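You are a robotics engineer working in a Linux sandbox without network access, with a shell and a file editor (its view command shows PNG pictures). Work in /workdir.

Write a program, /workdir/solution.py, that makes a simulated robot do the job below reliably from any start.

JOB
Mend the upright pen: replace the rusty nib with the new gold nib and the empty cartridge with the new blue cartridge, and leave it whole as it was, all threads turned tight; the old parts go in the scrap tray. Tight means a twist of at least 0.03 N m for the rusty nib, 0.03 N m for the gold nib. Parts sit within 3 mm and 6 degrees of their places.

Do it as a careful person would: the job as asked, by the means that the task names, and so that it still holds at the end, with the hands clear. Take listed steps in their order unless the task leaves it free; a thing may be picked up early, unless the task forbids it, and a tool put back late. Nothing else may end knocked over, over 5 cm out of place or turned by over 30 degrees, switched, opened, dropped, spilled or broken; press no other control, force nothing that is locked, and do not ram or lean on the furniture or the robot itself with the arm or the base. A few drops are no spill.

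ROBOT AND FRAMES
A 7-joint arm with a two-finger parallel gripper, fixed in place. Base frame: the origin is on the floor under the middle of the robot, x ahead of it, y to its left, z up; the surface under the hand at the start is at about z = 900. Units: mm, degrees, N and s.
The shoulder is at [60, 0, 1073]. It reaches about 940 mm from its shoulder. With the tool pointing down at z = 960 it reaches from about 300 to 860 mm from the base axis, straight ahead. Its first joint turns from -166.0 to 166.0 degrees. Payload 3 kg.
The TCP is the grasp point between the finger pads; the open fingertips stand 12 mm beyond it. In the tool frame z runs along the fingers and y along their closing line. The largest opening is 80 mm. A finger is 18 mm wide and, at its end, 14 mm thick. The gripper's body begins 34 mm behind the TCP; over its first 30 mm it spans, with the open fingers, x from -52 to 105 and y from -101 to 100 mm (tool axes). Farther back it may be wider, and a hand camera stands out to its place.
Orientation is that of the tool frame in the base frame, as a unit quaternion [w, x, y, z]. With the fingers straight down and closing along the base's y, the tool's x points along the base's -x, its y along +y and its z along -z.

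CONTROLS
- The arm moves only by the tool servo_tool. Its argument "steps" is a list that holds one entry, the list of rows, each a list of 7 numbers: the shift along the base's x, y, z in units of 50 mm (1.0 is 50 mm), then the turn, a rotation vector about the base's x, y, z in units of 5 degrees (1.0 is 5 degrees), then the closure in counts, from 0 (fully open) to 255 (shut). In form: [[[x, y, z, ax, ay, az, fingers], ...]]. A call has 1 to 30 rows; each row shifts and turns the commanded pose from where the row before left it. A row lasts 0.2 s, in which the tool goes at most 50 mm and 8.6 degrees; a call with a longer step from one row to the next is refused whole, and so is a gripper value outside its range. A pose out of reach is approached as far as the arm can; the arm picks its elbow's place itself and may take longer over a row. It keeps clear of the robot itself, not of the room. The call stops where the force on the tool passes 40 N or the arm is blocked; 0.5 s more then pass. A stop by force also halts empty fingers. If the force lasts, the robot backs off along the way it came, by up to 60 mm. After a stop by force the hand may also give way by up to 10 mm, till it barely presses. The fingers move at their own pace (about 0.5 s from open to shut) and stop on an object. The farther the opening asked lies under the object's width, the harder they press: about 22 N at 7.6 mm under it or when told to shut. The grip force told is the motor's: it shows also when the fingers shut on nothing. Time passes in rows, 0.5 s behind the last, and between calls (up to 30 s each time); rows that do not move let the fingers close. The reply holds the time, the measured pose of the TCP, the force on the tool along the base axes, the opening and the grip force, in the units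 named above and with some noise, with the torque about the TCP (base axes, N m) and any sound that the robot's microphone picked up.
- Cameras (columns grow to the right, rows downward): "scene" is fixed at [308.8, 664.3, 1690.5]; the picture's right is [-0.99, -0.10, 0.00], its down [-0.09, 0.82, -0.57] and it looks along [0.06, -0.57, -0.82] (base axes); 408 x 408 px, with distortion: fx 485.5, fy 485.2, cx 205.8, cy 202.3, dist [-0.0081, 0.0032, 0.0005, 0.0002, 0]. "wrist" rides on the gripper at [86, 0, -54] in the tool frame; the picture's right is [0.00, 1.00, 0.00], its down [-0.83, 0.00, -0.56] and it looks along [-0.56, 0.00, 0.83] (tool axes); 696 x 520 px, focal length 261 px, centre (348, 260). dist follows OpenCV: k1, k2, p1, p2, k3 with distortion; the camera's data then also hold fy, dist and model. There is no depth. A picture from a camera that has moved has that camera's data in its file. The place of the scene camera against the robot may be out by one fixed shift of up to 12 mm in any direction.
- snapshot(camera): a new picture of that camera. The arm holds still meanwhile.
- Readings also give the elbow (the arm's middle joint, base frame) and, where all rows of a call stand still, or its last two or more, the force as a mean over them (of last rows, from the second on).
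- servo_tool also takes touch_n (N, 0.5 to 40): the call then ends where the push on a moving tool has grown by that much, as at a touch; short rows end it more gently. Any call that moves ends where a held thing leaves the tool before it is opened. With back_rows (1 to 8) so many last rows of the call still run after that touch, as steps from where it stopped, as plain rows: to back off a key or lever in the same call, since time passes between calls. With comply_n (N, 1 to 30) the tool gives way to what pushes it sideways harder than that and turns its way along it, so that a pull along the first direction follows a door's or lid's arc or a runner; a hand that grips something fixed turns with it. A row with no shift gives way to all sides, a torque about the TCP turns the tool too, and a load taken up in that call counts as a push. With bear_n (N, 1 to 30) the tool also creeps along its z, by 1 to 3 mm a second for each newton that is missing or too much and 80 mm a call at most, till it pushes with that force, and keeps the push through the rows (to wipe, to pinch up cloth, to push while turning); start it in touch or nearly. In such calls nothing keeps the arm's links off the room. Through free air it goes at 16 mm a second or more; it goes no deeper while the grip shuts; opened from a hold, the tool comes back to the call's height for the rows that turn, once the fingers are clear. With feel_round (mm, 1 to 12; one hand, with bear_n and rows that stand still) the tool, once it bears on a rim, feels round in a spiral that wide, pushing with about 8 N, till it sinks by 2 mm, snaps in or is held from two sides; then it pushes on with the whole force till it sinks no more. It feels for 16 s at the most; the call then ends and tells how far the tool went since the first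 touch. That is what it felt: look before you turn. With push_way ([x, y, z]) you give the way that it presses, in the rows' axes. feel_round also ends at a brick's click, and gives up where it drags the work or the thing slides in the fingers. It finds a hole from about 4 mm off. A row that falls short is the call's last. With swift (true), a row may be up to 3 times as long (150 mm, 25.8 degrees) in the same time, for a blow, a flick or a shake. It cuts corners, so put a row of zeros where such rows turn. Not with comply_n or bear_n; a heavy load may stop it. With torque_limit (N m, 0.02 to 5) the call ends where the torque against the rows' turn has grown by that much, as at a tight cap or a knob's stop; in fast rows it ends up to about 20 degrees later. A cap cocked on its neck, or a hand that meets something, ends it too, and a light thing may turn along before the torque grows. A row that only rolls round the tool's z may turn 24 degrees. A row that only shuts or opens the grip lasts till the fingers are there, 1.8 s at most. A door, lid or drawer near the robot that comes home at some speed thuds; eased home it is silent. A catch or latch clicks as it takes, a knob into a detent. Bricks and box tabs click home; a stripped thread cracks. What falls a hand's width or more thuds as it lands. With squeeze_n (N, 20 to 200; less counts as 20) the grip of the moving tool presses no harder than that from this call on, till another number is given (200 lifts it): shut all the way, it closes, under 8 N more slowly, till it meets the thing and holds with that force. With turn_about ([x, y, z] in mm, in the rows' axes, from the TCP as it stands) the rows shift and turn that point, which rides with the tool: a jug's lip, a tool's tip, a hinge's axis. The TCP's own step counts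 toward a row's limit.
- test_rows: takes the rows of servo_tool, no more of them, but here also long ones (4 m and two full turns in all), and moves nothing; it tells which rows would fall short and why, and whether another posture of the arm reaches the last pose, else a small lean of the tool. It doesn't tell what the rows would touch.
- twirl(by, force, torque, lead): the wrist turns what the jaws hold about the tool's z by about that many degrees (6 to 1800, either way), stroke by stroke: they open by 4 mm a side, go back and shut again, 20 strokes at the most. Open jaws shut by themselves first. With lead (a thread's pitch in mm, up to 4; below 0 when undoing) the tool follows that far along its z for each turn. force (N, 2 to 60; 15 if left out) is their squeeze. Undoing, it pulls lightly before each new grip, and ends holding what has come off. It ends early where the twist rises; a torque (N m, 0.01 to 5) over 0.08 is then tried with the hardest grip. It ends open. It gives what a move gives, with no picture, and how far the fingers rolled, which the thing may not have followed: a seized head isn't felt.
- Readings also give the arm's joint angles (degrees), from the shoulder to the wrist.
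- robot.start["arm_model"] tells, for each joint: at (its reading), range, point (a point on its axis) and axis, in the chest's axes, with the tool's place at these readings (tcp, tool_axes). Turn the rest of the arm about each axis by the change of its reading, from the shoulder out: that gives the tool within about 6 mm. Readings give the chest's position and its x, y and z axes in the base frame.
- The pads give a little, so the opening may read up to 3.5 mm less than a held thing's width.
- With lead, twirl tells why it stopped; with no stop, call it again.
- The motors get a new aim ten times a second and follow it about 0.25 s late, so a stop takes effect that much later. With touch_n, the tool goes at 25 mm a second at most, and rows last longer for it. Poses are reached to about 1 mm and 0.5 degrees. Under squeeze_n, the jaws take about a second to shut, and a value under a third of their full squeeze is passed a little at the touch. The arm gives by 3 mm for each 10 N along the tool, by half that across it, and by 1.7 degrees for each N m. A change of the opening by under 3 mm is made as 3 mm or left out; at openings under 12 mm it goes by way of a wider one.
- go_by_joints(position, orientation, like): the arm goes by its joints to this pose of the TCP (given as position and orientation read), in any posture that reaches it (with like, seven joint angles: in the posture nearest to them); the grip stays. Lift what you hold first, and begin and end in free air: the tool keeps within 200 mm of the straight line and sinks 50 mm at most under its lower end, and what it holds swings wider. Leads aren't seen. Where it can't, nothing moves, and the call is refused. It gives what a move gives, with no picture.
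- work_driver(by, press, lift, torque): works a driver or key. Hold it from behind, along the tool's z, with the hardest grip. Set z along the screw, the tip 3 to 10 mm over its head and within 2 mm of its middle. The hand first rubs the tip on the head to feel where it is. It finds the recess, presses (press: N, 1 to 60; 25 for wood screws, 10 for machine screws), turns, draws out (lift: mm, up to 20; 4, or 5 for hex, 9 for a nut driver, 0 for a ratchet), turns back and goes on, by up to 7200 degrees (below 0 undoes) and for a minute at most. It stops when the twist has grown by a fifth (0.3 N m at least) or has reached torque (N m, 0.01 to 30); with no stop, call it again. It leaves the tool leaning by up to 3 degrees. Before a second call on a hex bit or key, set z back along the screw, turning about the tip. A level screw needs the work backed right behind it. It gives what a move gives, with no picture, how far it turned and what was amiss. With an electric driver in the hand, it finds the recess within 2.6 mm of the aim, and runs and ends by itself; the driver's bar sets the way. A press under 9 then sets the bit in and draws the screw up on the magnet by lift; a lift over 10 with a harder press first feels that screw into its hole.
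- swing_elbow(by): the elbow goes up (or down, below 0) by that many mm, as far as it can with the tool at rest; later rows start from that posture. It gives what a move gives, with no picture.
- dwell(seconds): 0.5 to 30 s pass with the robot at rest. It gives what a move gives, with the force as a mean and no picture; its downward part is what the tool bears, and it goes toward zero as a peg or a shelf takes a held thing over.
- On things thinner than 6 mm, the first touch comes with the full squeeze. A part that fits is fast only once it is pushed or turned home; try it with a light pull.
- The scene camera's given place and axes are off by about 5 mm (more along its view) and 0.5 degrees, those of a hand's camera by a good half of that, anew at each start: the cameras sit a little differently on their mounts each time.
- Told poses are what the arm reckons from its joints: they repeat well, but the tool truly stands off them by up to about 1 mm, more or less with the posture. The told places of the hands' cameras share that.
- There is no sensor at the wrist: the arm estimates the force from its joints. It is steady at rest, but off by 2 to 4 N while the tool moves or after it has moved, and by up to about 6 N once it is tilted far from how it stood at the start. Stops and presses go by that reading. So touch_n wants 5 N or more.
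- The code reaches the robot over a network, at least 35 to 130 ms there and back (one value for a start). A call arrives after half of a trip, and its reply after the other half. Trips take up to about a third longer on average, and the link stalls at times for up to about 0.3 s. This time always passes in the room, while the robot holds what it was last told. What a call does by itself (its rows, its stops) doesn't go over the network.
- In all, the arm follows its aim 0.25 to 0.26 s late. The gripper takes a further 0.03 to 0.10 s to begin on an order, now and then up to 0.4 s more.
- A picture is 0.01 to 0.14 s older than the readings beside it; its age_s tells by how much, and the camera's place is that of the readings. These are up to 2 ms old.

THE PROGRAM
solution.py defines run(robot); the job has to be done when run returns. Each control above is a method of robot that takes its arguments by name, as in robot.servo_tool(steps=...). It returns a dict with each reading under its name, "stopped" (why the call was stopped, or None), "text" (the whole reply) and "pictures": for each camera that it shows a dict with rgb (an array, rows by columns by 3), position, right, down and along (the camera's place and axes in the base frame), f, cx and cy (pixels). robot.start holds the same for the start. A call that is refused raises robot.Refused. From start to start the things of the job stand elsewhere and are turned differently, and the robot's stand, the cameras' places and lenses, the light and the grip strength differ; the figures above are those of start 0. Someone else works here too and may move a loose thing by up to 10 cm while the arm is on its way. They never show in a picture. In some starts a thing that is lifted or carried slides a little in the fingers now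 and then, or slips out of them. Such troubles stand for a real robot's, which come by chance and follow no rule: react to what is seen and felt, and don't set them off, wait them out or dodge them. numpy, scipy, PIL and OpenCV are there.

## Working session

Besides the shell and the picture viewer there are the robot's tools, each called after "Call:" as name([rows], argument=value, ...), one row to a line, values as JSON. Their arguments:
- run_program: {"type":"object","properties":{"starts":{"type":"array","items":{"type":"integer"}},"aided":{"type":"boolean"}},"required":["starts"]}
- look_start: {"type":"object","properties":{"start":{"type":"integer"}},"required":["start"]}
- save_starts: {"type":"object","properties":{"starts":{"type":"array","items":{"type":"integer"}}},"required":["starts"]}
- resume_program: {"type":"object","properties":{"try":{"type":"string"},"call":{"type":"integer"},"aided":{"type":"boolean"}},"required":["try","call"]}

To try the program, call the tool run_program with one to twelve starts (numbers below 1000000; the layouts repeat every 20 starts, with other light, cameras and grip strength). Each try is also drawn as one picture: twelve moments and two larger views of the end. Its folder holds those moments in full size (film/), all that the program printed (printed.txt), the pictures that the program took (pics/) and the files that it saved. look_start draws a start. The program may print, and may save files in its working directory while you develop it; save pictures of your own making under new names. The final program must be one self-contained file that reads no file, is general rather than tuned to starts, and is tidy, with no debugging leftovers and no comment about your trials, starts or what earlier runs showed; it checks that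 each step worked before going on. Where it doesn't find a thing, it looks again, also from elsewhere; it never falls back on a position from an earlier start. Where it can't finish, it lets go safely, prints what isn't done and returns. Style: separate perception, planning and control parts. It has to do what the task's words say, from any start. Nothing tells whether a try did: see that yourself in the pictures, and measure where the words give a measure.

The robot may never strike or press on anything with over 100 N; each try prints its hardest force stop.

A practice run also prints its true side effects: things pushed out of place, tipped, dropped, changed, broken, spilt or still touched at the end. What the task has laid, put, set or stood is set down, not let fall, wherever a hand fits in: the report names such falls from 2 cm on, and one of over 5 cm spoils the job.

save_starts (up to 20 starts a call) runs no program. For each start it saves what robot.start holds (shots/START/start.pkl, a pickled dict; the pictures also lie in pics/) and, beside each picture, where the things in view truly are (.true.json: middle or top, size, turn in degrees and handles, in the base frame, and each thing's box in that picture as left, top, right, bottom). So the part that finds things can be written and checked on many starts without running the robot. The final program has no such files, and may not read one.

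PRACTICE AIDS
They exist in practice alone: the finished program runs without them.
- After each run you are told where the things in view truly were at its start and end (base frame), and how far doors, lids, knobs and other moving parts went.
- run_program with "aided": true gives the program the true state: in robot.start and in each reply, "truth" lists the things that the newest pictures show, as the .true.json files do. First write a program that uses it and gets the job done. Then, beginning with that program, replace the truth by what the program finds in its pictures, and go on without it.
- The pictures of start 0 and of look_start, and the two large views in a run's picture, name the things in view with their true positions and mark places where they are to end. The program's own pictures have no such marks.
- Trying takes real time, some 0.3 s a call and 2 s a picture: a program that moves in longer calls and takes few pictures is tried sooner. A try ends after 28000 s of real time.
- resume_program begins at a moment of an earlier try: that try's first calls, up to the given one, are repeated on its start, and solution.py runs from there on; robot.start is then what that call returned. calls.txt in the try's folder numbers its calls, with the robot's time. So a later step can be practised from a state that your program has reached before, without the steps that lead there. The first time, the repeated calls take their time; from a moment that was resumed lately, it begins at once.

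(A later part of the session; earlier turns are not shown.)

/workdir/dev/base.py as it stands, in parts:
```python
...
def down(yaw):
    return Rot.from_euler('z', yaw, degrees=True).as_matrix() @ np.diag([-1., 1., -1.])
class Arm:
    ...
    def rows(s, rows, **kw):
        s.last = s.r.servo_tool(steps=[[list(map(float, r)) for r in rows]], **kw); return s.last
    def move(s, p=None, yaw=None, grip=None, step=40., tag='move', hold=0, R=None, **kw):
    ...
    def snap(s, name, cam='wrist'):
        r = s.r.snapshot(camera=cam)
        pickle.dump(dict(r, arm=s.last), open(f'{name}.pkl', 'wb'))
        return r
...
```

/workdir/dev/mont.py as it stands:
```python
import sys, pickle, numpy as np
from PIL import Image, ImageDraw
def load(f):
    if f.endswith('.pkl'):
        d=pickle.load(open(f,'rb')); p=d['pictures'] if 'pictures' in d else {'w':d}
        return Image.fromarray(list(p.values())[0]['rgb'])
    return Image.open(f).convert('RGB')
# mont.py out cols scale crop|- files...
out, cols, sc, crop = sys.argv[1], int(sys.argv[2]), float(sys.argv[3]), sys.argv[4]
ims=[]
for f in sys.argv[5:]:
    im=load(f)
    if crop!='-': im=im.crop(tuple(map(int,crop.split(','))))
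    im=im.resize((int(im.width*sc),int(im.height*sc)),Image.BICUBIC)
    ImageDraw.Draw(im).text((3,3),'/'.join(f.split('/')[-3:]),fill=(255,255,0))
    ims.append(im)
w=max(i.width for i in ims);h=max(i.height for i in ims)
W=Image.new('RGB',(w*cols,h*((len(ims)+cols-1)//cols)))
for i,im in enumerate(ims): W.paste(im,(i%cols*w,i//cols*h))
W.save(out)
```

Call:
resume_program(try="002_start0", call=18, aided=true)

```text
start 0: the program ran to its end; ended at 38 s after 15 calls; force stops 0; side effects: pen barrel was pushed out of place; pen cap is still touched; picture: runs/005_start0/film.png
truly, at the start (base frame, mm): blue cartridge middle [434.0, 422.0, 941.0], turned -104.0 degrees; gold nib middle [445.0, 466.0, 957.0], turned -104.0 degrees; pen cap middle [419.0, 260.0, 1017.0], turned -90.0 degrees; scrap tray top [420.0, 110.0, 904.0], turned -90.0 degrees; hot foil press lever middle [793.0, 23.0, 1222.0], turned to -0.0 degrees (shut 0.0, open 65.0); blank jotter middle [600.0, -35.0, 903.0], turned -91.0 degrees; hot foil press ram middle [805.0, 130.0, 1086.0], slid to -0.0 (shut 0.0, open 36.0); scrap tray middle [420.0, 110.0, 909.0], turned -90.0 degrees; hot foil press die middle [805.0, 130.0, 969.0], slid to -0.0 (shut 0.0, open 18.0); padded envelope middle [575.0, -195.0, 903.0], turned -88.0 degrees; padded envelope middle [675.0, -195.0, 903.0], turned -87.0 degrees; hot foil press table middle [798.0, 130.0, 921.0], slid to 0.0 (shut 0.0, open 130.0); pen barrel middle [420.0, 260.0, 943.0], turned -90.0 degrees; wax melter power switch middle [833.0, -197.0, 976.0], turned to -45.0 degrees (shut -45.0, open 45.0); blank jotter middle [600.0, 345.0, 903.0], turned -94.0 degrees; hot foil press power switch middle [820.0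, 320.0, 986.0], turned to -45.0 degrees (shut -45.0, open 45.0)
truly, at the end (base frame, mm): blue cartridge middle [434.0, 422.0, 941.0], turned -104.0 degrees; gold nib middle [445.0, 466.0, 957.0], turned -104.0 degrees; pen cap middle [496.0, 261.0, 1018.0], turned -90.0 degrees; pen barrel middle [534.0, 261.0, 954.0], turned -90.0 degrees; blank jotter middle [600.0, 345.0, 903.0], turned -94.0 degrees; spares block middle [434.0, 422.0, 915.0], turned -104.0 degrees; scrap tray middle [420.0, 110.0, 909.0], turned -90.0 degrees; blank jotter middle [600.0, 450.0, 903.0], turned -87.0 degrees; maker bench drawer one middle [447.0, 235.0, 750.0], slid to 0.0 (shut 0.0, open 331.0); blank jotter middle [600.0, -35.0, 903.0], turned -91.0 degrees; hot foil press ram middle [805.0, 130.0, 1086.0], slid to -0.0 (shut 0.0, open 36.0); hot foil press die middle [805.0, 130.0, 969.0], slid to -0.0 (shut 0.0, open 18.0); hot foil press table middle [798.0, 130.0, 921.0], slid to 0.0 (shut 0.0, open 130.0); maker bench drawer two middle [447.0, 235.0, 604.0], slid to 0.0 (shut 0.0, open 331.0); hot foil press lever middle [793.0, 23.0, 1222.0], turned to -0.0 degrees (shut 0.0, open 65.0)
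truly, parts that move: hot foil press lever turns from 0 (shut) to 65 (open) degrees: -0 at the start, -0 to -0 on the way, -0 at the end; hot foil press ram slides from 0 (shut) to 36 (open) mm: -0 at the start, -0 to -0 on the way, -0 at the end; hot foil press die slides from 0 (shut) to 18 (open) mm: -0 at the start, -0 to -0 on the way, -0 at the end; hot foil press table slides from 0 (shut) to 130 (open) mm: 0 at the start, 0 to 0 on the way, 0 at the end; wax melter power switch turns from -45 (shut) to 45 (open) degrees: -45 at the start, -45 to -45 on the way, -45 at the end; hot foil press power switch turns from -45 (shut) to 45 (open) degrees: -45 at the start, -45 to -45 on the way, -45 at the end; maker bench drawer one slides from 0 (shut) to 331 (open) mm: 0 at the start, 0 to 0 on the way, 0 at the end; maker bench drawer two slides from 0 (shut) to 331 (open) mm: 0 at the start, 0 to 0 on the way, 0 at the end
5.0, 466.0, 957.0], -104.0, 0, [925.0, 990.0], [13.0, 13.0, 65.0]), ('pen cap', [419.0, 261.0, 1062.0], -90.0, 0, [1025.0, 1099.0], [17.0, 20.0, 74.0]), ('pen barrel', [420.0, 260.0, 988.0], -90.0, 0, [951.0, 1025.0], [15.0, 15.0, 74.0]), ('spares block', [434.0, 422.0, 915.0], -104.0, 0, [900.0, 930.0], [130.0, 44.0, 30.0])]
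move t 29.1 p [490.8, 260.9, 1074.9] yaw 0.1 q [0.0, -0.001, 1.0, -0.001] F [-0.6, 0.3, -0.3] T [-0.2, -0.07, 0.03] w 17.2 g 22.4 stop None
move t 30.8 p [499.9, 261.0, 1029.6] yaw 0.1 q [0.0, -0.001, 1.0, -0.001] F [0.3, 0.1, -0.4] T [0.0, -0.09, 0.05] w 17.2 g 21.9 stop None
    truth: [('blue cartridge', [434.0, 422.0, 941.0], -104.0, 0, [905.0, 977.0], [7.0, 7.0, 72.0]), ('gold nib', [445.0, 466.0, 957.0], -104.0, 0, [925.0, 990.0], [13.0, 13.0, 65.0]), ('pen cap', [498.0, 261.0, 1017.0], -90.0, 0, [980.0, 1054.0], [17.0, 20.0, 74.0]), ('pen barrel', [499.0, 260.0, 942.0], -90.0, 0, [905.0, 980.0], [15.0, 15.0, 74.0]), ('spares block', [434.0, 422.0, 915.0], -104.0, 0, [900.0, 930.0], [130.0, 44.0, 30.0])]
move t 32.6 p [500.3, 261.2, 1075.4] yaw 0.1 q [0.0, -0.001, 1.0, -0.001] F [0.5, 0.2, -1.1] T [-0.05, -0.04, -0.03] w 17.2 g 21.5 stop None
move t 34.4 p [550.6, 261.4, 1029.4] yaw 0.1 q [-0.26, -0.001, 0.966, 0.0] F [0.7, -0.2, -0.8] T [-0.16, -0.06, 0.15] w 17.2 g 22.2 stop None
    truth: [('blue cartridge', [434.0, 422.0, 941.0], -104.0, 0, [905.0, 977.0], [7.0, 7.0, 72.0]), ('gold nib', [445.0, 466.0, 957.0], -104.0, 0, [925.0, 990.0], [13.0, 13.0, 65.0]), ('pen cap', [543.0, 261.0, 1019.0], -90.0, 30, [982.0, 1056.0], [17.0, 20.0, 74.0]), ('pen barrel', [507.0, 260.0, 954.0], -90.0, 30, [918.0, 990.0], [15.0, 15.0, 74.0]), ('spares block', [434.0, 422.0, 915.0], -104.0, 0, [900.0, 930.0], [130.0, 44.0, 30.0])]
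move t 36.4 p [549.6, 261.5, 1070.3] yaw -0.1 q [0.001, 0.001, 1.0, 0.001] F [0.5, 0.5, -1.1] T [0.04, 0.01, 0.06] w 17.2 g 22.0 stop None
move t 38.2 p [491.1, 261.4, 1030.0] yaw -0.4 q [0.258, 0.003, 0.966, -0.001] F [0.3, 0.1, 0.4] T [-0.02, 0.07, 0.03] w 17.2 g 21.7 stop None
    truth: [('blue cartridge', [434.0, 422.0, 941.0], -104.0, 0, [905.0, 977.0], [7.0, 7.0, 72.0]), ('gold nib', [445.0, 466.0, 957.0], -104.0, 0, [925.0, 990.0], [13.0, 13.0, 65.0]), ('pen cap', [496.0, 261.0, 1018.0], -90.0, 30, [981.0, 1055.0], [17.0, 20.0, 74.0]), ('pen barrel', [534.0, 261.0, 954.0], -90.0, 30, [919.0, 990.0], [15.0, 15.0, 74.0]), ('spares block', [434.0, 422.0, 915.0], -104.0, 0, [900.0, 930.0], [130.0, 44.0, 30.0])]
```

```bash
cd /workdir; R=runs/005_start0; python3 dev/mont.py /tmp/a.png 4 2.2 240,0,460,400 $R/e0.pkl $R/e1.pkl $R/e2.pkl $R/e3.pkl;  python3 dev/mont.py /tmp/b.png 4 3 80,170,220,310 $R/e0s.pkl $R/e1s.pkl $R/e2s.pkl $R/e3s.pkl
```

```text
(no output)
```

View /tmp/a.png

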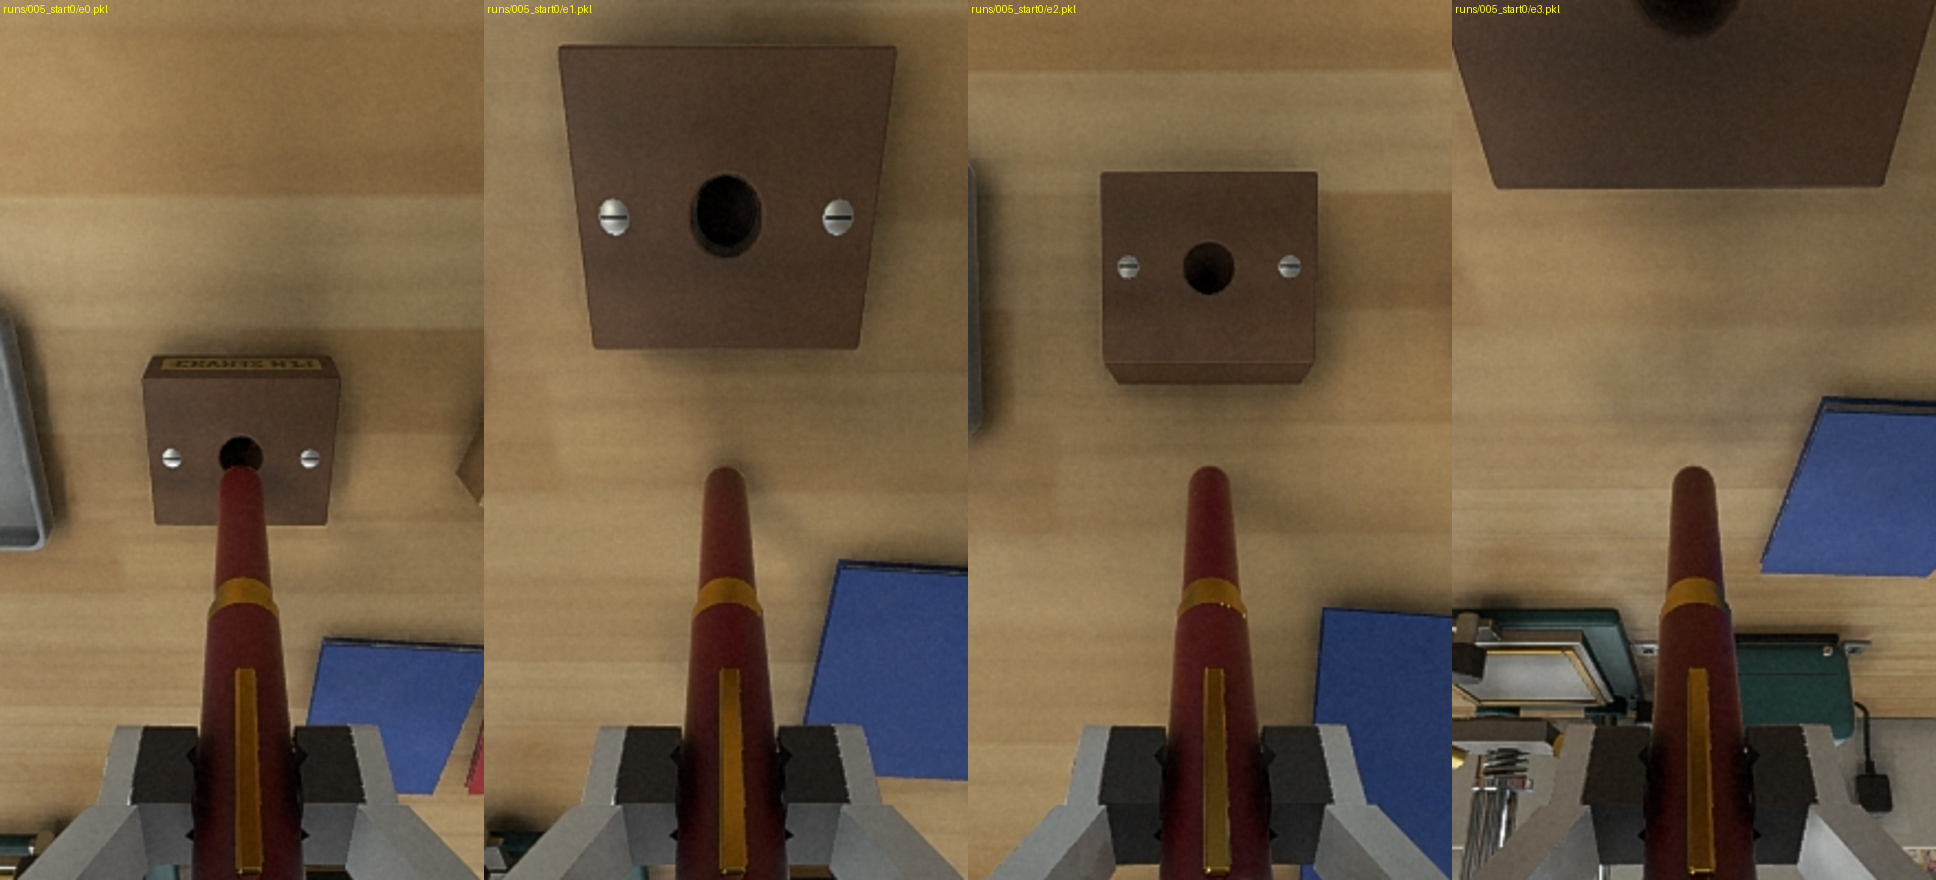

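View /tmp/b.png

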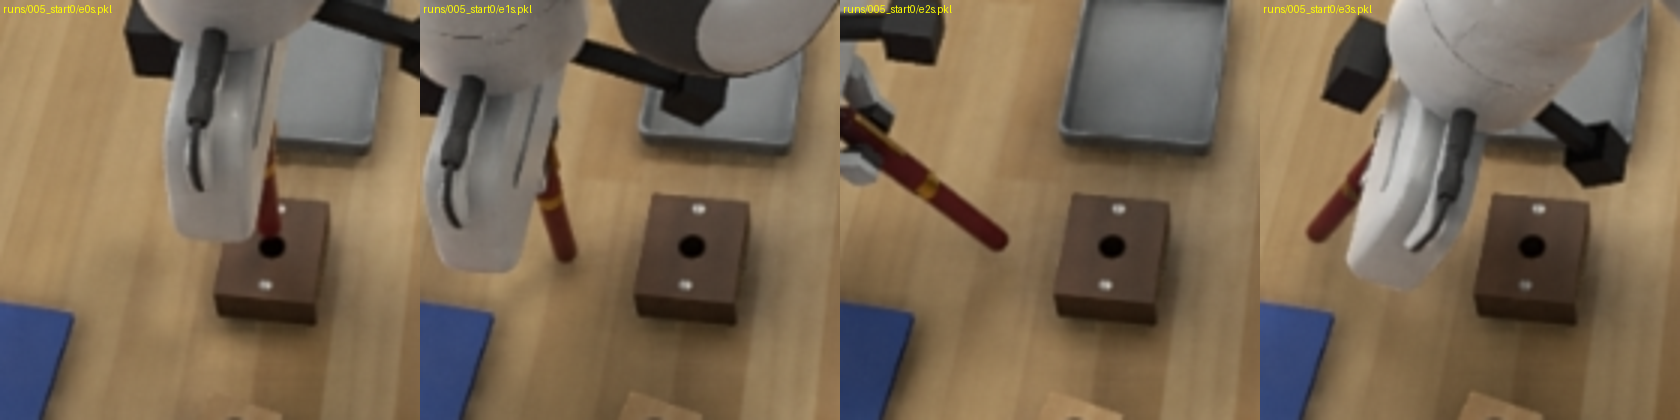

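```bash
cd /workdir; cat >> dev/base.py <<'EOF'
def stepper(a):
    def step(d, tag='', n=1, rot=(0,0,0), hold=2, **kw):
        a.rows([list(np.array(d) / 50 / n) + list(np.array(rot) / 5 / n) + [a.grip]] * n + [[0] * 6 + [a.grip]] * hold, **kw)
        l = a.last
        tilt = Rot.from_matrix(a.R @ down(a.yaw).T).as_rotvec(degrees=True)
        extra = [x for x in l['text'].split('\n') if not any(x.startswith(k) for k in ('t:', 'position', 'orientation', 'wrist_', 'width', 'grip_f', 'joint', 'elbow', 'chest', 'mean'))]
        print(tag, 't', l['t'], 'p', l['position'], 'yaw %.1f tilt %.1f %.1f' % (a.yaw, tilt[0], tilt[1]), 'F', l.get('mean force', l['wrist_force']), 'T', l['wrist_torque'], 'w', l['width'], 'g', l['grip_force'], extra or '')
    return step
def show(r, names=('pen ', 'nib', 'cartr')):
    tr = r['truth']
    print('    truth:', '; '.join('%s %s y%s t%s z%s' % (t['name'], [int(c) for c in t['centre']], t.get('yaw'), t.get('tilt'), t.get('foot_top_z')) for t in tr if any(n in t['name'] for n in names) and 'centre' in t))
EOF
cat dev/base.py > solution.py; cat >> solution.py <<'EOF'

def run(robot):
    a = Arm(robot); a.grip = 255; step = stepper(a)
    for i in range(6):
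        step([1, 0, 0], 'side')
    show(a.snap('d0'))
    for i in range(14):
        step([0, 0, 1], 'up')
    show(a.snap('d1'))
EOF
```

```text
(no output)
```

Call:
resume_program(try="002_start0", call=18, aided=true)

```text
start 0: the program ran to its end; ended at 49 s after 22 calls; force stops 0; side effects: pen cap is still touched; picture: runs/006_start0/film.png
truly, at the start (base frame, mm): blue cartridge middle [434.0, 422.0, 941.0], turned -104.0 degrees; gold nib middle [445.0, 466.0, 957.0], turned -104.0 degrees; pen cap middle [419.0, 260.0, 1017.0], turned -90.0 degrees; scrap tray top [420.0, 110.0, 904.0], turned -90.0 degrees; hot foil press lever middle [793.0, 23.0, 1222.0], turned to -0.0 degrees (shut 0.0, open 65.0); blank jotter middle [600.0, -35.0, 903.0], turned -91.0 degrees; hot foil press ram middle [805.0, 130.0, 1086.0], slid to -0.0 (shut 0.0, open 36.0); scrap tray middle [420.0, 110.0, 909.0], turned -90.0 degrees; hot foil press die middle [805.0, 130.0, 969.0], slid to -0.0 (shut 0.0, open 18.0); padded envelope middle [575.0, -195.0, 903.0], turned -88.0 degrees; padded envelope middle [675.0, -195.0, 903.0], turned -87.0 degrees; hot foil press table middle [798.0, 130.0, 921.0], slid to 0.0 (shut 0.0, open 130.0); pen barrel middle [420.0, 260.0, 943.0], turned -90.0 degrees; wax melter power switch middle [833.0, -197.0, 976.0], turned to -45.0 degrees (shut -45.0, open 45.0); blank jotter middle [600.0, 345.0, 903.0], turned -94.0 degrees; hot foil press power switch middle [820.0, 320.0, 986.0], turned to -45.0 degrees (shut -45.0, open 45.0)
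truly, at the end (base frame, mm): blue cartridge middle [434.0, 422.0, 941.0], turned -104.0 degrees; gold nib middle [445.0, 466.0, 957.0], turned -104.0 degrees; pen cap middle [424.0, 261.0, 1031.0], turned -90.0 degrees; scrap tray top [420.0, 110.0, 904.0], turned -90.0 degrees; pen barrel middle [421.0, 260.0, 957.0], turned -90.0 degrees; scrap tray middle [420.0, 110.0, 909.0], turned -90.0 degrees; spares block middle [434.0, 422.0, 915.0], turned -104.0 degrees; blank jotter middle [600.0, 345.0, 903.0], turned -94.0 degrees; blank jotter middle [600.0, 450.0, 903.0], turned -87.0 degrees; maker bench drawer one middle [447.0, 235.0, 750.0], slid to 0.0 (shut 0.0, open 331.0); blank jotter middle [600.0, -35.0, 903.0], turned -91.0 degrees; hot foil press die middle [805.0, 130.0, 969.0], slid to -0.0 (shut 0.0, open 18.0); hot foil press table middle [798.0, 130.0, 921.0], slid to 0.0 (shut 0.0, open 130.0); maker bench drawer two middle [447.0, 235.0, 604.0], slid to 0.0 (shut 0.0, open 331.0)
truly, parts that move: hot foil press lever turns from 0 (shut) to 65 (open) degrees: -0 at the start, -0 to -0 on the way, -0 at the end; hot foil press ram slides from 0 (shut) to 36 (open) mm: -0 at the start, -0 to -0 on the way, -0 at the end; hot foil press die slides from 0 (shut) to 18 (open) mm: -0 at the start, -0 to -0 on the way, -0 at the end; hot foil press table slides from 0 (shut) to 130 (open) mm: 0 at the start, 0 to 0 on the way, 0 at the end; wax melter power switch turns from -45 (shut) to 45 (open) degrees: -45 at the start, -45 to -45 on the way, -45 at the end; hot foil press power switch turns from -45 (shut) to 45 (open) degrees: -45 at the start, -45 to -45 on the way, -45 at the end; maker bench drawer one slides from 0 (shut) to 331 (open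) mm: 0 at the start, 0 to 0 on the way, 0 at the end; maker bench drawer two slides from 0 (shut) to 331 (open) mm: 0 at the start, 0 to 0 on the way, 0 at the end
0.2] w 17.2 g 22.5 
side t 29.1 p [424.1, 261.0, 1030.3] yaw 0.1 tilt -0.2 0.3 F [-1.18, -0.46, 1.49] T [-0.18, 0.17, 0.14] w 17.2 g 21.8 
side t 30.3 p [424.8, 261.2, 1030.0] yaw 0.1 tilt -0.2 0.3 F [-1.4, -0.45, 1.44] T [-0.19, 0.16, 0.12] w 17.2 g 21.6 
side t 31.5 p [426.7, 261.0, 1030.3] yaw 0.1 tilt -0.2 0.2 F [-1.39, -0.24, 1.76] T [-0.31, 0.12, 0.06] w 17.2 g 22.0 
    truth: blue cartridge [434, 422, 941] y-104.0 t0 z[905.0, 977.0]; gold nib [445, 466, 957] y-104.0 t0 z[925.0, 990.0]; pen cap [424, 261, 1017] y-90.0 t3 z[980.0, 1055.0]; pen barrel [421, 260, 943] y-90.0 t3 z[906.0, 981.0]
up t 32.9 p [426.5, 261.1, 1031.1] yaw 0.1 tilt -0.1 0.1 F [-0.3, -0.46, 1.62] T [-0.24, 0.06, 0.07] w 17.2 g 21.9 
up t 34.1 p [426.5, 260.9, 1032.2] yaw 0.1 tilt -0.1 -0.0 F [-0.3, -0.75, 1.38] T [-0.13, -0.03, 0.05] w 17.2 g 21.7 
up t 35.3 p [426.3, 260.7, 1033.0] yaw 0.1 tilt -0.1 -0.0 F [-0.42, -0.67, 1.12] T [-0.09, -0.1, 0.0] w 17.2 g 22.2 
up t 36.5 p [426.6, 261.0, 1034.1] yaw 0.1 tilt -0.1 -0.0 F [-0.65, -0.36, 0.93] T [-0.04, -0.16, -0.01] w 17.2 g 22.0 
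up t 37.7 p [426.3, 260.9, 1035.1] yaw 0.1 tilt -0.1 -0.0 F [-0.5, -0.43, 0.79] T [-0.05, -0.18, -0.03] w 17.2 g 22.2 
up t 38.9 p [426.5, 260.9, 1035.7] yaw 0.1 tilt -0.1 -0.0 F [-0.61, -0.23, 0.74] T [-0.08, -0.19, -0.05] w 17.2 g 22.0 
up t 40.1 p [426.4, 260.7, 1036.5] yaw 0.1 tilt -0.1 -0.0 F [-0.27, -0.27, 0.78] T [-0.07, -0.17, -0.04] w 17.2 g 22.5 
up t 41.3 p [426.6, 260.8, 1037.4] yaw 0.1 tilt -0.1 -0.0 F [-0.43, -0.07, 0.54] T [-0.13, -0.14, -0.08] w 17.2 g 21.3 
up t 42.5 p [426.5, 260.9, 1038.7] yaw 0.1 tilt -0.1 -0.0 F [-0.11, 0.12, 0.57] T [-0.2, -0.14, -0.08] w 17.2 g 22.7 
up t 43.7 p [426.3, 260.8, 1039.6] yaw 0.1 tilt -0.1 -0.0 F [-0.08, -0.18, 0.66] T [-0.18, -0.16, -0.12] w 17.2 g 22.3 
up t 44.9 p [426.4, 260.9, 1040.6] yaw 0.1 tilt -0.1 -0.0 F [0.02, -0.38, 0.61] T [-0.04, -0.13, -0.06] w 17.2 g 21.6 
up t 46.1 p [426.3, 260.8, 1041.4] yaw 0.1 tilt -0.1 -0.0 F [0.06, -0.54, 0.34] T [-0.03, -0.15, -0.03] w 17.2 g 21.8 
up t 47.3 p [426.4, 260.7, 1042.8] yaw 0.1 tilt -0.1 -0.0 F [-0.08, -0.54, 0.14] T [-0.06, -0.17, -0.06] w 17.2 g 22.4 
up t 48.5 p [426.2, 260.9, 1043.7] yaw 0.1 tilt -0.1 -0.0 F [-0.14, -0.78, 0.05] T [-0.03, -0.17, -0.02] w 17.2 g 22.5 
    truth: blue cartridge [434, 422, 941] y-104.0 t0 z[905.0, 977.0]; gold nib [445, 466, 957] y-104.0 t0 z[925.0, 990.0]; pen cap [424, 261, 1031] y-90.0 t3 z[993.0, 1068.0]; pen barrel [421, 260, 957] y-90.0 t3 z[919.0, 994.0]
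```

```bash
cd /workdir; cat dev/base.py > solution.py; cat >> solution.py <<'EOF'

def run(robot):
    a = Arm(robot); a.grip = 255; step = stepper(a)
    for i in range(12):
        step([0, 1, 0], 'side')
        if abs(a.last['wrist_force'][1]) > 7: break
    show(a.snap('d0'))
    for i in range(14):
        step([0, 0, 1], 'up')
    show(a.snap('d1'))
EOF
```

```text
(no output)
```

Call:
resume_program(try="002_start0", call=18, aided=true)

```text
start 0: the program ran to its end; ended at 51 s after 24 calls; force stops 0; side effects: pen cap is still touched; picture: runs/007_start0/film.png
truly, at the start (base frame, mm): blue cartridge middle [434.0, 422.0, 941.0], turned -104.0 degrees; gold nib middle [445.0, 466.0, 957.0], turned -104.0 degrees; pen cap middle [419.0, 260.0, 1017.0], turned -90.0 degrees; scrap tray top [420.0, 110.0, 904.0], turned -90.0 degrees; hot foil press lever middle [793.0, 23.0, 1222.0], turned to -0.0 degrees (shut 0.0, open 65.0); blank jotter middle [600.0, -35.0, 903.0], turned -91.0 degrees; hot foil press ram middle [805.0, 130.0, 1086.0], slid to -0.0 (shut 0.0, open 36.0); scrap tray middle [420.0, 110.0, 909.0], turned -90.0 degrees; hot foil press die middle [805.0, 130.0, 969.0], slid to -0.0 (shut 0.0, open 18.0); padded envelope middle [575.0, -195.0, 903.0], turned -88.0 degrees; padded envelope middle [675.0, -195.0, 903.0], turned -87.0 degrees; hot foil press table middle [798.0, 130.0, 921.0], slid to 0.0 (shut 0.0, open 130.0); pen barrel middle [420.0, 260.0, 943.0], turned -90.0 degrees; wax melter power switch middle [833.0, -197.0, 976.0], turned to -45.0 degrees (shut -45.0, open 45.0); blank jotter middle [600.0, 345.0, 903.0], turned -94.0 degrees; hot foil press power switch middle [820.0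, 320.0, 986.0], turned to -45.0 degrees (shut -45.0, open 45.0)
truly, at the end (base frame, mm): blue cartridge middle [434.0, 422.0, 941.0], turned -104.0 degrees; gold nib middle [445.0, 466.0, 957.0], turned -104.0 degrees; pen cap middle [419.0, 267.0, 1030.0], turned -90.0 degrees; scrap tray top [420.0, 110.0, 904.0], turned -90.0 degrees; pen barrel middle [420.0, 262.0, 956.0], turned -90.0 degrees; spares block middle [434.0, 422.0, 915.0], turned -104.0 degrees; scrap tray middle [420.0, 110.0, 909.0], turned -90.0 degrees; blank jotter middle [600.0, 345.0, 903.0], turned -94.0 degrees; blank jotter middle [600.0, 450.0, 903.0], turned -87.0 degrees; maker bench drawer one middle [447.0, 235.0, 750.0], slid to 0.0 (shut 0.0, open 331.0); blank jotter middle [600.0, -35.0, 903.0], turned -91.0 degrees; hot foil press die middle [805.0, 130.0, 969.0], slid to -0.0 (shut 0.0, open 18.0); hot foil press table middle [798.0, 130.0, 921.0], slid to 0.0 (shut 0.0, open 130.0); maker bench drawer two middle [447.0, 235.0, 604.0], slid to 0.0 (shut 0.0, open 331.0)
truly, parts that move: hot foil press lever turns from 0 (shut) to 65 (open) degrees: -0 at the start, -0 to -0 on the way, -0 at the end; hot foil press ram slides from 0 (shut) to 36 (open) mm: -0 at the start, -0 to -0 on the way, -0 at the end; hot foil press die slides from 0 (shut) to 18 (open) mm: -0 at the start, -0 to -0 on the way, -0 at the end; hot foil press table slides from 0 (shut) to 130 (open) mm: 0 at the start, 0 to 0 on the way, 0 at the end; wax melter power switch turns from -45 (shut) to 45 (open) degrees: -45 at the start, -45 to -45 on the way, -45 at the end; hot foil press power switch turns from -45 (shut) to 45 (open) degrees: -45 at the start, -45 to -45 on the way, -45 at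 the end; maker bench drawer one slides from 0 (shut) to 331 (open) mm: 0 at the start, 0 to 0 on the way, 0 at the end; maker bench drawer two slides from 0 (shut) to 331 (open) mm: 0 at the start, 0 to 0 on the way, 0 at the end
 T [-0.39, -0.22, 0.13] w 17.2 g 21.8 
side t 31.5 p [420.4, 265.4, 1030.2] yaw -0.0 tilt -0.9 0.0 F [0.69, -5.0, 2.13] T [-0.48, -0.23, 0.11] w 17.2 g 22.0 
side t 32.7 p [420.5, 266.3, 1030.1] yaw 0.0 tilt -1.0 0.1 F [0.15, -5.23, 2.8] T [-0.53, -0.17, 0.11] w 17.5 g 21.8 
side t 33.9 p [420.3, 266.6, 1030.1] yaw 0.0 tilt -1.0 0.1 F [0.66, -8.11, 2.84] T [-0.51, -0.23, 0.09] w 17.5 g 21.9 
    truth: blue cartridge [434, 422, 941] y-104.0 t0 z[905.0, 977.0]; gold nib [445, 466, 957] y-104.0 t0 z[925.0, 990.0]; pen cap [419, 266, 1017] y-90.0 t3 z[980.0, 1055.0]; pen barrel [420, 261, 943] y-90.0 t3 z[906.0, 981.0]
up t 35.3 p [420.4, 266.6, 1030.1] yaw 0.0 tilt -1.0 0.1 F [0.52, -7.39, 1.27] T [-0.51, -0.2, 0.13] w 17.5 g 21.9 
up t 36.5 p [420.6, 266.5, 1030.3] yaw 0.0 tilt -0.9 0.3 F [0.44, -6.47, -0.97] T [-0.43, -0.07, 0.13] w 17.5 g 21.5 
up t 37.7 p [420.2, 266.7, 1030.5] yaw 0.0 tilt -1.0 0.1 F [1.32, -8.1, -1.07] T [-0.48, -0.2, 0.1] w 17.5 g 22.6 
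up t 38.9 p [420.7, 266.5, 1031.0] yaw 0.0 tilt -0.9 0.3 F [0.46, -5.65, -2.84] T [-0.48, -0.14, 0.09] w 17.5 g 22.0 
up t 40.1 p [419.9, 266.8, 1033.4] yaw 0.0 tilt -0.9 0.1 F [0.77, -4.53, -1.33] T [-0.57, -0.11, -0.01] w 17.5 g 21.8 
up t 41.3 p [420.3, 267.1, 1033.8] yaw 0.0 tilt -1.0 0.3 F [0.08, -4.71, -1.54] T [-0.65, -0.03, -0.02] w 17.5 g 21.8 
up t 42.5 p [420.5, 267.6, 1035.3] yaw 0.0 tilt -1.0 0.3 F [0.16, -4.98, -1.38] T [-0.65, 0.0, -0.01] w 17.5 g 21.8 
up t 43.7 p [420.2, 267.1, 1036.4] yaw 0.0 tilt -0.8 0.1 F [0.84, -3.98, -0.66] T [-0.51, -0.03, -0.06] w 17.5 g 22.1 
up t 44.9 p [419.9, 267.5, 1037.3] yaw 0.0 tilt -0.9 0.1 F [1.31, -4.78, -1.04] T [-0.46, -0.05, -0.02] w 17.5 g 22.2 
up t 46.1 p [420.4, 267.5, 1038.5] yaw 0.0 tilt -0.8 0.2 F [0.45, -4.08, -0.83] T [-0.4, -0.01, 0.02] w 17.5 g 21.9 
up t 47.3 p [420.5, 267.6, 1040.1] yaw 0.0 tilt -0.8 0.2 F [0.25, -4.26, -1.82] T [-0.43, -0.05, -0.06] w 17.5 g 22.2 
up t 48.5 p [420.3, 267.5, 1041.5] yaw 0.1 tilt -0.7 0.1 F [0.37, -3.89, -1.54] T [-0.34, -0.08, 0.01] w 17.5 g 22.3 
up t 49.7 p [420.3, 267.5, 1041.6] yaw 0.1 tilt -0.7 0.1 F [0.3, -3.92, -1.15] T [-0.35, -0.08, 0.01] w 17.5 g 22.5 
up t 50.9 p [420.4, 267.7, 1042.9] yaw 0.1 tilt -0.8 0.2 F [0.2, -3.85, -1.66] T [-0.4, 0.04, -0.05] w 17.5 g 22.6 
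    truth: blue cartridge [434, 422, 941] y-104.0 t0 z[905.0, 977.0]; gold nib [445, 466, 957] y-104.0 t0 z[925.0, 990.0]; pen cap [419, 267, 1030] y-90.0 t3 z[993.0, 1068.0]; pen barrel [420, 262, 956] y-90.0 t4 z[919.0, 993.0]
```

```bash
cd /workdir; head -14 runs/007_start0/printed.txt
```

```text
side t 25.5 p [420.4, 261.7, 1030.2] yaw 0.1 tilt -0.3 -0.0 F [0.94, -1.44, 1.95] T [-0.15, -0.03, 0.18] w 17.2 g 21.7 
side t 26.7 p [420.3, 262.2, 1030.2] yaw 0.1 tilt -0.5 -0.0 F [0.9, -2.53, 1.72] T [-0.29, -0.13, 0.2] w 17.2 g 21.8 
side t 27.9 p [420.3, 262.7, 1030.3] yaw 0.1 tilt -0.6 -0.0 F [0.94, -3.06, 1.68] T [-0.33, -0.12, 0.21] w 17.2 g 22.2 
side t 29.1 p [420.7, 263.7, 1030.2] yaw 0.1 tilt -0.7 0.2 F [-0.06, -3.65, 2.35] T [-0.38, -0.18, 0.17] w 17.2 g 21.9 
side t 30.3 p [420.7, 264.7, 1030.1] yaw 0.0 tilt -0.8 0.1 F [0.22, -4.42, 2.04] T [-0.39, -0.22, 0.13] w 17.2 g 21.8 
side t 31.5 p [420.4, 265.4, 1030.2] yaw -0.0 tilt -0.9 0.0 F [0.69, -5.0, 2.13] T [-0.48, -0.23, 0.11] w 17.2 g 22.0 
side t 32.7 p [420.5, 266.3, 1030.1] yaw 0.0 tilt -1.0 0.1 F [0.15, -5.23, 2.8] T [-0.53, -0.17, 0.11] w 17.5 g 21.8 
side t 33.9 p [420.3, 266.6, 1030.1] yaw 0.0 tilt -1.0 0.1 F [0.66, -8.11, 2.84] T [-0.51, -0.23, 0.09] w 17.5 g 21.9 
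    truth: blue cartridge [434, 422, 941] y-104.0 t0 z[905.0, 977.0]; gold nib [445, 466, 957] y-104.0 t0 z[925.0, 990.0]; pen cap [419, 266, 1017] y-90.0 t3 z[980.0, 1055.0]; pen barrel [420, 261, 943] y-90.0 t3 z[906.0, 981.0]
up t 35.3 p [420.4, 266.6, 1030.1] yaw 0.0 tilt -1.0 0.1 F [0.52, -7.39, 1.27] T [-0.51, -0.2, 0.13] w 17.5 g 21.9 
up t 36.5 p [420.6, 266.5, 1030.3] yaw 0.0 tilt -0.9 0.3 F [0.44, -6.47, -0.97] T [-0.43, -0.07, 0.13] w 17.5 g 21.5 
up t 37.7 p [420.2, 266.7, 1030.5] yaw 0.0 tilt -1.0 0.1 F [1.32, -8.1, -1.07] T [-0.48, -0.2, 0.1] w 17.5 g 22.6 
up t 38.9 p [420.7, 266.5, 1031.0] yaw 0.0 tilt -0.9 0.3 F [0.46, -5.65, -2.84] T [-0.48, -0.14, 0.09] w 17.5 g 22.0 
up t 40.1 p [419.9, 266.8, 1033.4] yaw 0.0 tilt -0.9 0.1 F [0.77, -4.53, -1.33] T [-0.57, -0.11, -0.01] w 17.5 g 21.8 
```

```bash
cd /workdir; cat dev/base.py > solution.py; cat >> solution.py <<'EOF'

def run(robot):
    a = Arm(robot); a.grip = 255; step = stepper(a)
    L = 109.
    ang = 0
    for i in range(14):
        da = 0.5; ang += da
        step([0, L * np.radians(da), 0], 'side %.1f' % ang, rot=(-da, 0, 0))
        if abs(a.last['wrist_force'][1]) > 10: break
    show(a.snap('d0'))
    for i in range(14):
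        step([0, 0.07, 1], 'up')
    show(a.snap('d1'))
EOF
```

```text
(no output)
```

Call:
resume_program(try="002_start0", call=18, aided=true)

```text
start 0: the program ran to its end; ended at 54 s after 26 calls; force stops 0; side effects: pen cap is still touched; picture: runs/008_start0/film.png
truly, at the start (base frame, mm): blue cartridge middle [434.0, 422.0, 941.0], turned -104.0 degrees; gold nib middle [445.0, 466.0, 957.0], turned -104.0 degrees; pen cap middle [419.0, 260.0, 1017.0], turned -90.0 degrees; scrap tray top [420.0, 110.0, 904.0], turned -90.0 degrees; hot foil press lever middle [793.0, 23.0, 1222.0], turned to -0.0 degrees (shut 0.0, open 65.0); blank jotter middle [600.0, -35.0, 903.0], turned -91.0 degrees; hot foil press ram middle [805.0, 130.0, 1086.0], slid to -0.0 (shut 0.0, open 36.0); scrap tray middle [420.0, 110.0, 909.0], turned -90.0 degrees; hot foil press die middle [805.0, 130.0, 969.0], slid to -0.0 (shut 0.0, open 18.0); padded envelope middle [575.0, -195.0, 903.0], turned -88.0 degrees; padded envelope middle [675.0, -195.0, 903.0], turned -87.0 degrees; hot foil press table middle [798.0, 130.0, 921.0], slid to 0.0 (shut 0.0, open 130.0); pen barrel middle [420.0, 260.0, 943.0], turned -90.0 degrees; wax melter power switch middle [833.0, -197.0, 976.0], turned to -45.0 degrees (shut -45.0, open 45.0); blank jotter middle [600.0, 345.0, 903.0], turned -94.0 degrees; hot foil press power switch middle [820.0, 320.0, 986.0], turned to -45.0 degrees (shut -45.0, open 45.0)
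truly, at the end (base frame, mm): blue cartridge middle [434.0, 422.0, 941.0], turned -104.0 degrees; gold nib middle [445.0, 466.0, 957.0], turned -104.0 degrees; pen cap middle [419.0, 270.0, 1031.0], turned -90.0 degrees; rusty nib middle [420.0, 268.0, 1014.0], turned -91.0 degrees; scrap tray top [420.0, 110.0, 904.0], turned -90.0 degrees; pen barrel middle [420.0, 262.0, 950.0], turned -91.0 degrees; spares block middle [434.0, 422.0, 915.0], turned -104.0 degrees; scrap tray middle [420.0, 110.0, 909.0], turned -90.0 degrees; blank jotter middle [600.0, 345.0, 903.0], turned -94.0 degrees; blank jotter middle [600.0, 450.0, 903.0], turned -87.0 degrees; maker bench drawer one middle [447.0, 235.0, 750.0], slid to 0.0 (shut 0.0, open 331.0); blank jotter middle [600.0, -35.0, 903.0], turned -91.0 degrees; hot foil press die middle [805.0, 130.0, 969.0], slid to -0.0 (shut 0.0, open 18.0); hot foil press table middle [798.0, 130.0, 921.0], slid to 0.0 (shut 0.0, open 130.0); maker bench drawer two middle [447.0, 235.0, 604.0], slid to 0.0 (shut 0.0, open 331.0)
truly, parts that move: hot foil press lever turns from 0 (shut) to 65 (open) degrees: -0 at the start, -0 to -0 on the way, -0 at the end; hot foil press ram slides from 0 (shut) to 36 (open) mm: -0 at the start, -0 to -0 on the way, -0 at the end; hot foil press die slides from 0 (shut) to 18 (open) mm: -0 at the start, -0 to -0 on the way, -0 at the end; hot foil press table slides from 0 (shut) to 130 (open) mm: 0 at the start, 0 to 0 on the way, 0 at the end; wax melter power switch turns from -45 (shut) to 45 (open) degrees: -45 at the start, -45 to -45 on the way, -45 at the end; hot foil press power switch turns from -45 (shut) to 45 (open) degrees: -45 at the start, -45 to -45 on the way, -45 at the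 end; maker bench drawer one slides from 0 (shut) to 331 (open) mm: 0 at the start, 0 to 0 on the way, 0 at the end; maker bench drawer two slides from 0 (shut) to 331 (open) mm: 0 at the start, 0 to 0 on the way, 0 at the end
0.1 tilt -3.7 -0.0 F [-0.18, -6.51, 0.72] T [0.17, -0.03, 0.0] w 17.2 g 21.7 
side 4.5 t 35.1 p [421.2, 267.3, 1030.6] yaw 0.0 tilt -4.1 0.2 F [-1.54, -8.17, 2.86] T [0.24, -0.04, -0.02] w 17.2 g 22.2 
side 5.0 t 36.3 p [421.4, 267.6, 1030.6] yaw -0.2 tilt -4.7 0.2 F [-0.71, -10.43, 3.06] T [0.33, -0.13, 0.0] w 17.2 g 21.8 
    truth: blue cartridge [434, 422, 941] y-104.0 t0 z[905.0, 977.0]; gold nib [445, 466, 957] y-104.0 t0 z[925.0, 990.0]; pen cap [420, 267, 1018] y-90.0 t4 z[980.0, 1056.0]; pen barrel [420, 261, 944] y-90.0 t4 z[906.0, 981.0]
up t 37.7 p [421.5, 267.7, 1030.8] yaw -0.2 tilt -4.7 0.2 F [-0.45, -10.44, 1.33] T [0.3, -0.15, -0.01] w 17.2 g 22.2 
up t 38.9 p [421.2, 268.0, 1031.2] yaw -0.2 tilt -4.8 0.1 F [0.15, -9.28, -1.0] T [0.23, -0.21, 0.0] w 17.2 g 22.2 
up t 40.1 p [421.3, 268.1, 1031.6] yaw -0.2 tilt -4.9 0.2 F [-0.21, -9.16, -0.7] T [0.16, -0.2, 0.0] w 17.2 g 21.7 
up t 41.3 p [421.3, 268.4, 1032.1] yaw -0.2 tilt -4.9 0.2 F [0.0, -8.59, -2.52] T [0.13, -0.21, -0.01] w 17.2 g 21.8 
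up t 42.5 p [421.3, 268.5, 1032.7] yaw -0.2 tilt -5.0 0.1 F [0.35, -8.04, -4.7] T [0.14, -0.25, 0.0] w 17.2 g 21.8 
up t 43.7 p [421.0, 269.1, 1033.3] yaw -0.1 tilt -5.0 0.1 F [0.41, -7.62, -4.82] T [0.09, -0.25, -0.01] w 17.2 g 22.2 
up t 44.9 p [420.9, 269.2, 1034.0] yaw -0.1 tilt -5.2 0.1 F [0.42, -7.37, -4.93] T [0.04, -0.26, 0.01] w 17.2 g 22.7 
up t 46.1 p [420.9, 270.4, 1038.2] yaw 0.0 tilt -5.3 0.1 F [-0.07, -4.67, -0.3] T [-0.09, -0.17, -0.02] w 17.2 g 22.1 ['heard: pop']
up t 47.3 p [421.2, 270.4, 1038.7] yaw 0.0 tilt -5.2 0.1 F [0.19, -3.59, -1.07] T [0.0, -0.11, -0.04] w 17.2 g 21.7 
up t 48.5 p [421.2, 270.9, 1039.9] yaw 0.0 tilt -5.2 0.1 F [0.27, -3.7, -1.06] T [-0.01, -0.1, -0.02] w 17.2 g 21.4 
up t 49.7 p [420.3, 271.2, 1041.1] yaw 0.0 tilt -5.2 0.1 F [0.25, -3.9, -0.44] T [0.01, -0.04, -0.02] w 17.2 g 21.9 
up t 50.9 p [420.1, 271.6, 1041.7] yaw 0.0 tilt -5.2 0.1 F [0.11, -4.07, -1.03] T [0.0, -0.04, -0.05] w 17.2 g 22.1 
up t 52.1 p [420.8, 272.0, 1042.3] yaw 0.0 tilt -5.3 0.1 F [-0.03, -3.97, -0.97] T [-0.06, -0.07, -0.06] w 17.2 g 22.0 
up t 53.4 p [420.7, 271.7, 1043.6] yaw 0.0 tilt -5.0 0.1 F [0.01, -1.55, -0.4] T [-0.01, -0.02, -0.08] w 17.2 g 21.6 
    truth: blue cartridge [434, 422, 941] y-104.0 t0 z[905.0, 977.0]; gold nib [445, 466, 957] y-104.0 t0 z[925.0, 990.0]; pen cap [419, 270, 1031] y-90.0 t5 z[993.0, 1069.0]; rusty nib [420, 268, 1014] y-91.0 t5 z[981.0, 1047.0]; pen barrel [420, 262, 950] y-91.0 t5 z[912.0, 987.0]
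```

```bash
cd /workdir; head -12 runs/008_start0/printed.txt
```

```text
side 0.5 t 25.5 p [420.3, 262.0, 1030.2] yaw 0.1 tilt -0.6 -0.0 F [0.89, -0.72, 1.57] T [-0.05, -0.01, 0.13] w 17.2 g 21.7 
side 1.0 t 26.7 p [420.3, 263.2, 1030.3] yaw 0.1 tilt -1.1 -0.1 F [0.42, -0.86, 1.14] T [0.0, -0.13, 0.06] w 17.2 g 22.4 
side 1.5 t 27.9 p [420.1, 264.2, 1030.2] yaw 0.1 tilt -1.7 -0.1 F [0.27, -0.94, 1.11] T [-0.01, -0.15, -0.01] w 17.2 g 22.2 
side 2.0 t 29.1 p [420.4, 264.9, 1030.2] yaw 0.1 tilt -2.2 -0.2 F [0.29, -0.88, 0.84] T [0.01, -0.02, 0.01] w 17.2 g 21.5 
side 2.5 t 30.3 p [420.0, 266.1, 1030.2] yaw 0.1 tilt -2.7 -0.2 F [-0.01, -1.68, 0.72] T [0.03, -0.07, -0.04] w 17.2 g 22.2 
side 3.0 t 31.5 p [420.2, 266.6, 1030.4] yaw 0.1 tilt -3.1 0.1 F [-0.64, -2.19, 0.88] T [-0.13, -0.02, 0.03] w 17.2 g 22.1 
side 3.5 t 32.7 p [420.4, 267.0, 1030.6] yaw 0.1 tilt -3.4 -0.0 F [-0.29, -3.79, 0.57] T [0.11, -0.04, 0.0] w 17.2 g 22.4 
side 4.0 t 33.9 p [420.4, 267.4, 1030.7] yaw 0.1 tilt -3.7 -0.0 F [-0.18, -6.51, 0.72] T [0.17, -0.03, 0.0] w 17.2 g 21.7 
side 4.5 t 35.1 p [421.2, 267.3, 1030.6] yaw 0.0 tilt -4.1 0.2 F [-1.54, -8.17, 2.86] T [0.24, -0.04, -0.02] w 17.2 g 22.2 
side 5.0 t 36.3 p [421.4, 267.6, 1030.6] yaw -0.2 tilt -4.7 0.2 F [-0.71, -10.43, 3.06] T [0.33, -0.13, 0.0] w 17.2 g 21.8 
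    truth: blue cartridge [434, 422, 941] y-104.0 t0 z[905.0, 977.0]; gold nib [445, 466, 957] y-104.0 t0 z[925.0, 990.0]; pen cap [420, 267, 1018] y-90.0 t4 z[980.0, 1056.0]; pen barrel [420, 261, 944] y-90.0 t4 z[906.0, 981.0]
up t 37.7 p [421.5, 267.7, 1030.8] yaw -0.2 tilt -4.7 0.2 F [-0.45, -10.44, 1.33] T [0.3, -0.15, -0.01] w 17.2 g 22.2 
```

```bash
cd /workdir; tail -3 runs/008_start0/calls.txt; cat dev/base.py > solution.py; cat >> solution.py <<'EOF'

def run(robot):
    a = Arm(robot); a.grip = 255; step = stepper(a)
    L = 109.
    step([0, L * np.radians(5.5), 0], 'lean', n=5, rot=(-5.5, 0, 0))
    step([0, 2.0, 12], 'pull', n=3)
    show(a.snap('d0'))
    a.move([420.3, 260.3, 1045], 0, step=3, hold=2); show(a.snap('d1'))
    a.move([420.3, 260.3, 1110], 0, step=6, hold=2); show(a.snap('d2'))
    d = np.array([np.cos(np.radians(-104)), np.sin(np.radians(-104))])
    h = np.array([434, 422]) + 45 * d
    a.move([h[0], h[1], 1110], 0, step=20, hold=2)
    a.move([h[0], h[1], 990], 0, step=20, hold=2); show(a.snap('d3'))
    step([0, 0, -40], 'park', n=20, touch_n=6); show(a.snap('d4'))
    a.move(grip=150, hold=3); a.move(a.p + [0, 0, 120], step=20); show(a.snap('d5'))
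    a.move([420, 260, 1075], 0, hold=2); show(a.snap('n0'))
    a.move([420, 260, 1015], 0, hold=2); show(a.snap('n1'))
    a.move([420, 260, 1015], 90, hold=2); show(a.snap('n2'))
    a.move([420, 260, 1015], 0, hold=2)
EOF
```

```text
42 52.1 s servo_tool
43 53.4 s servo_tool
44 53.5 s snapshot
```

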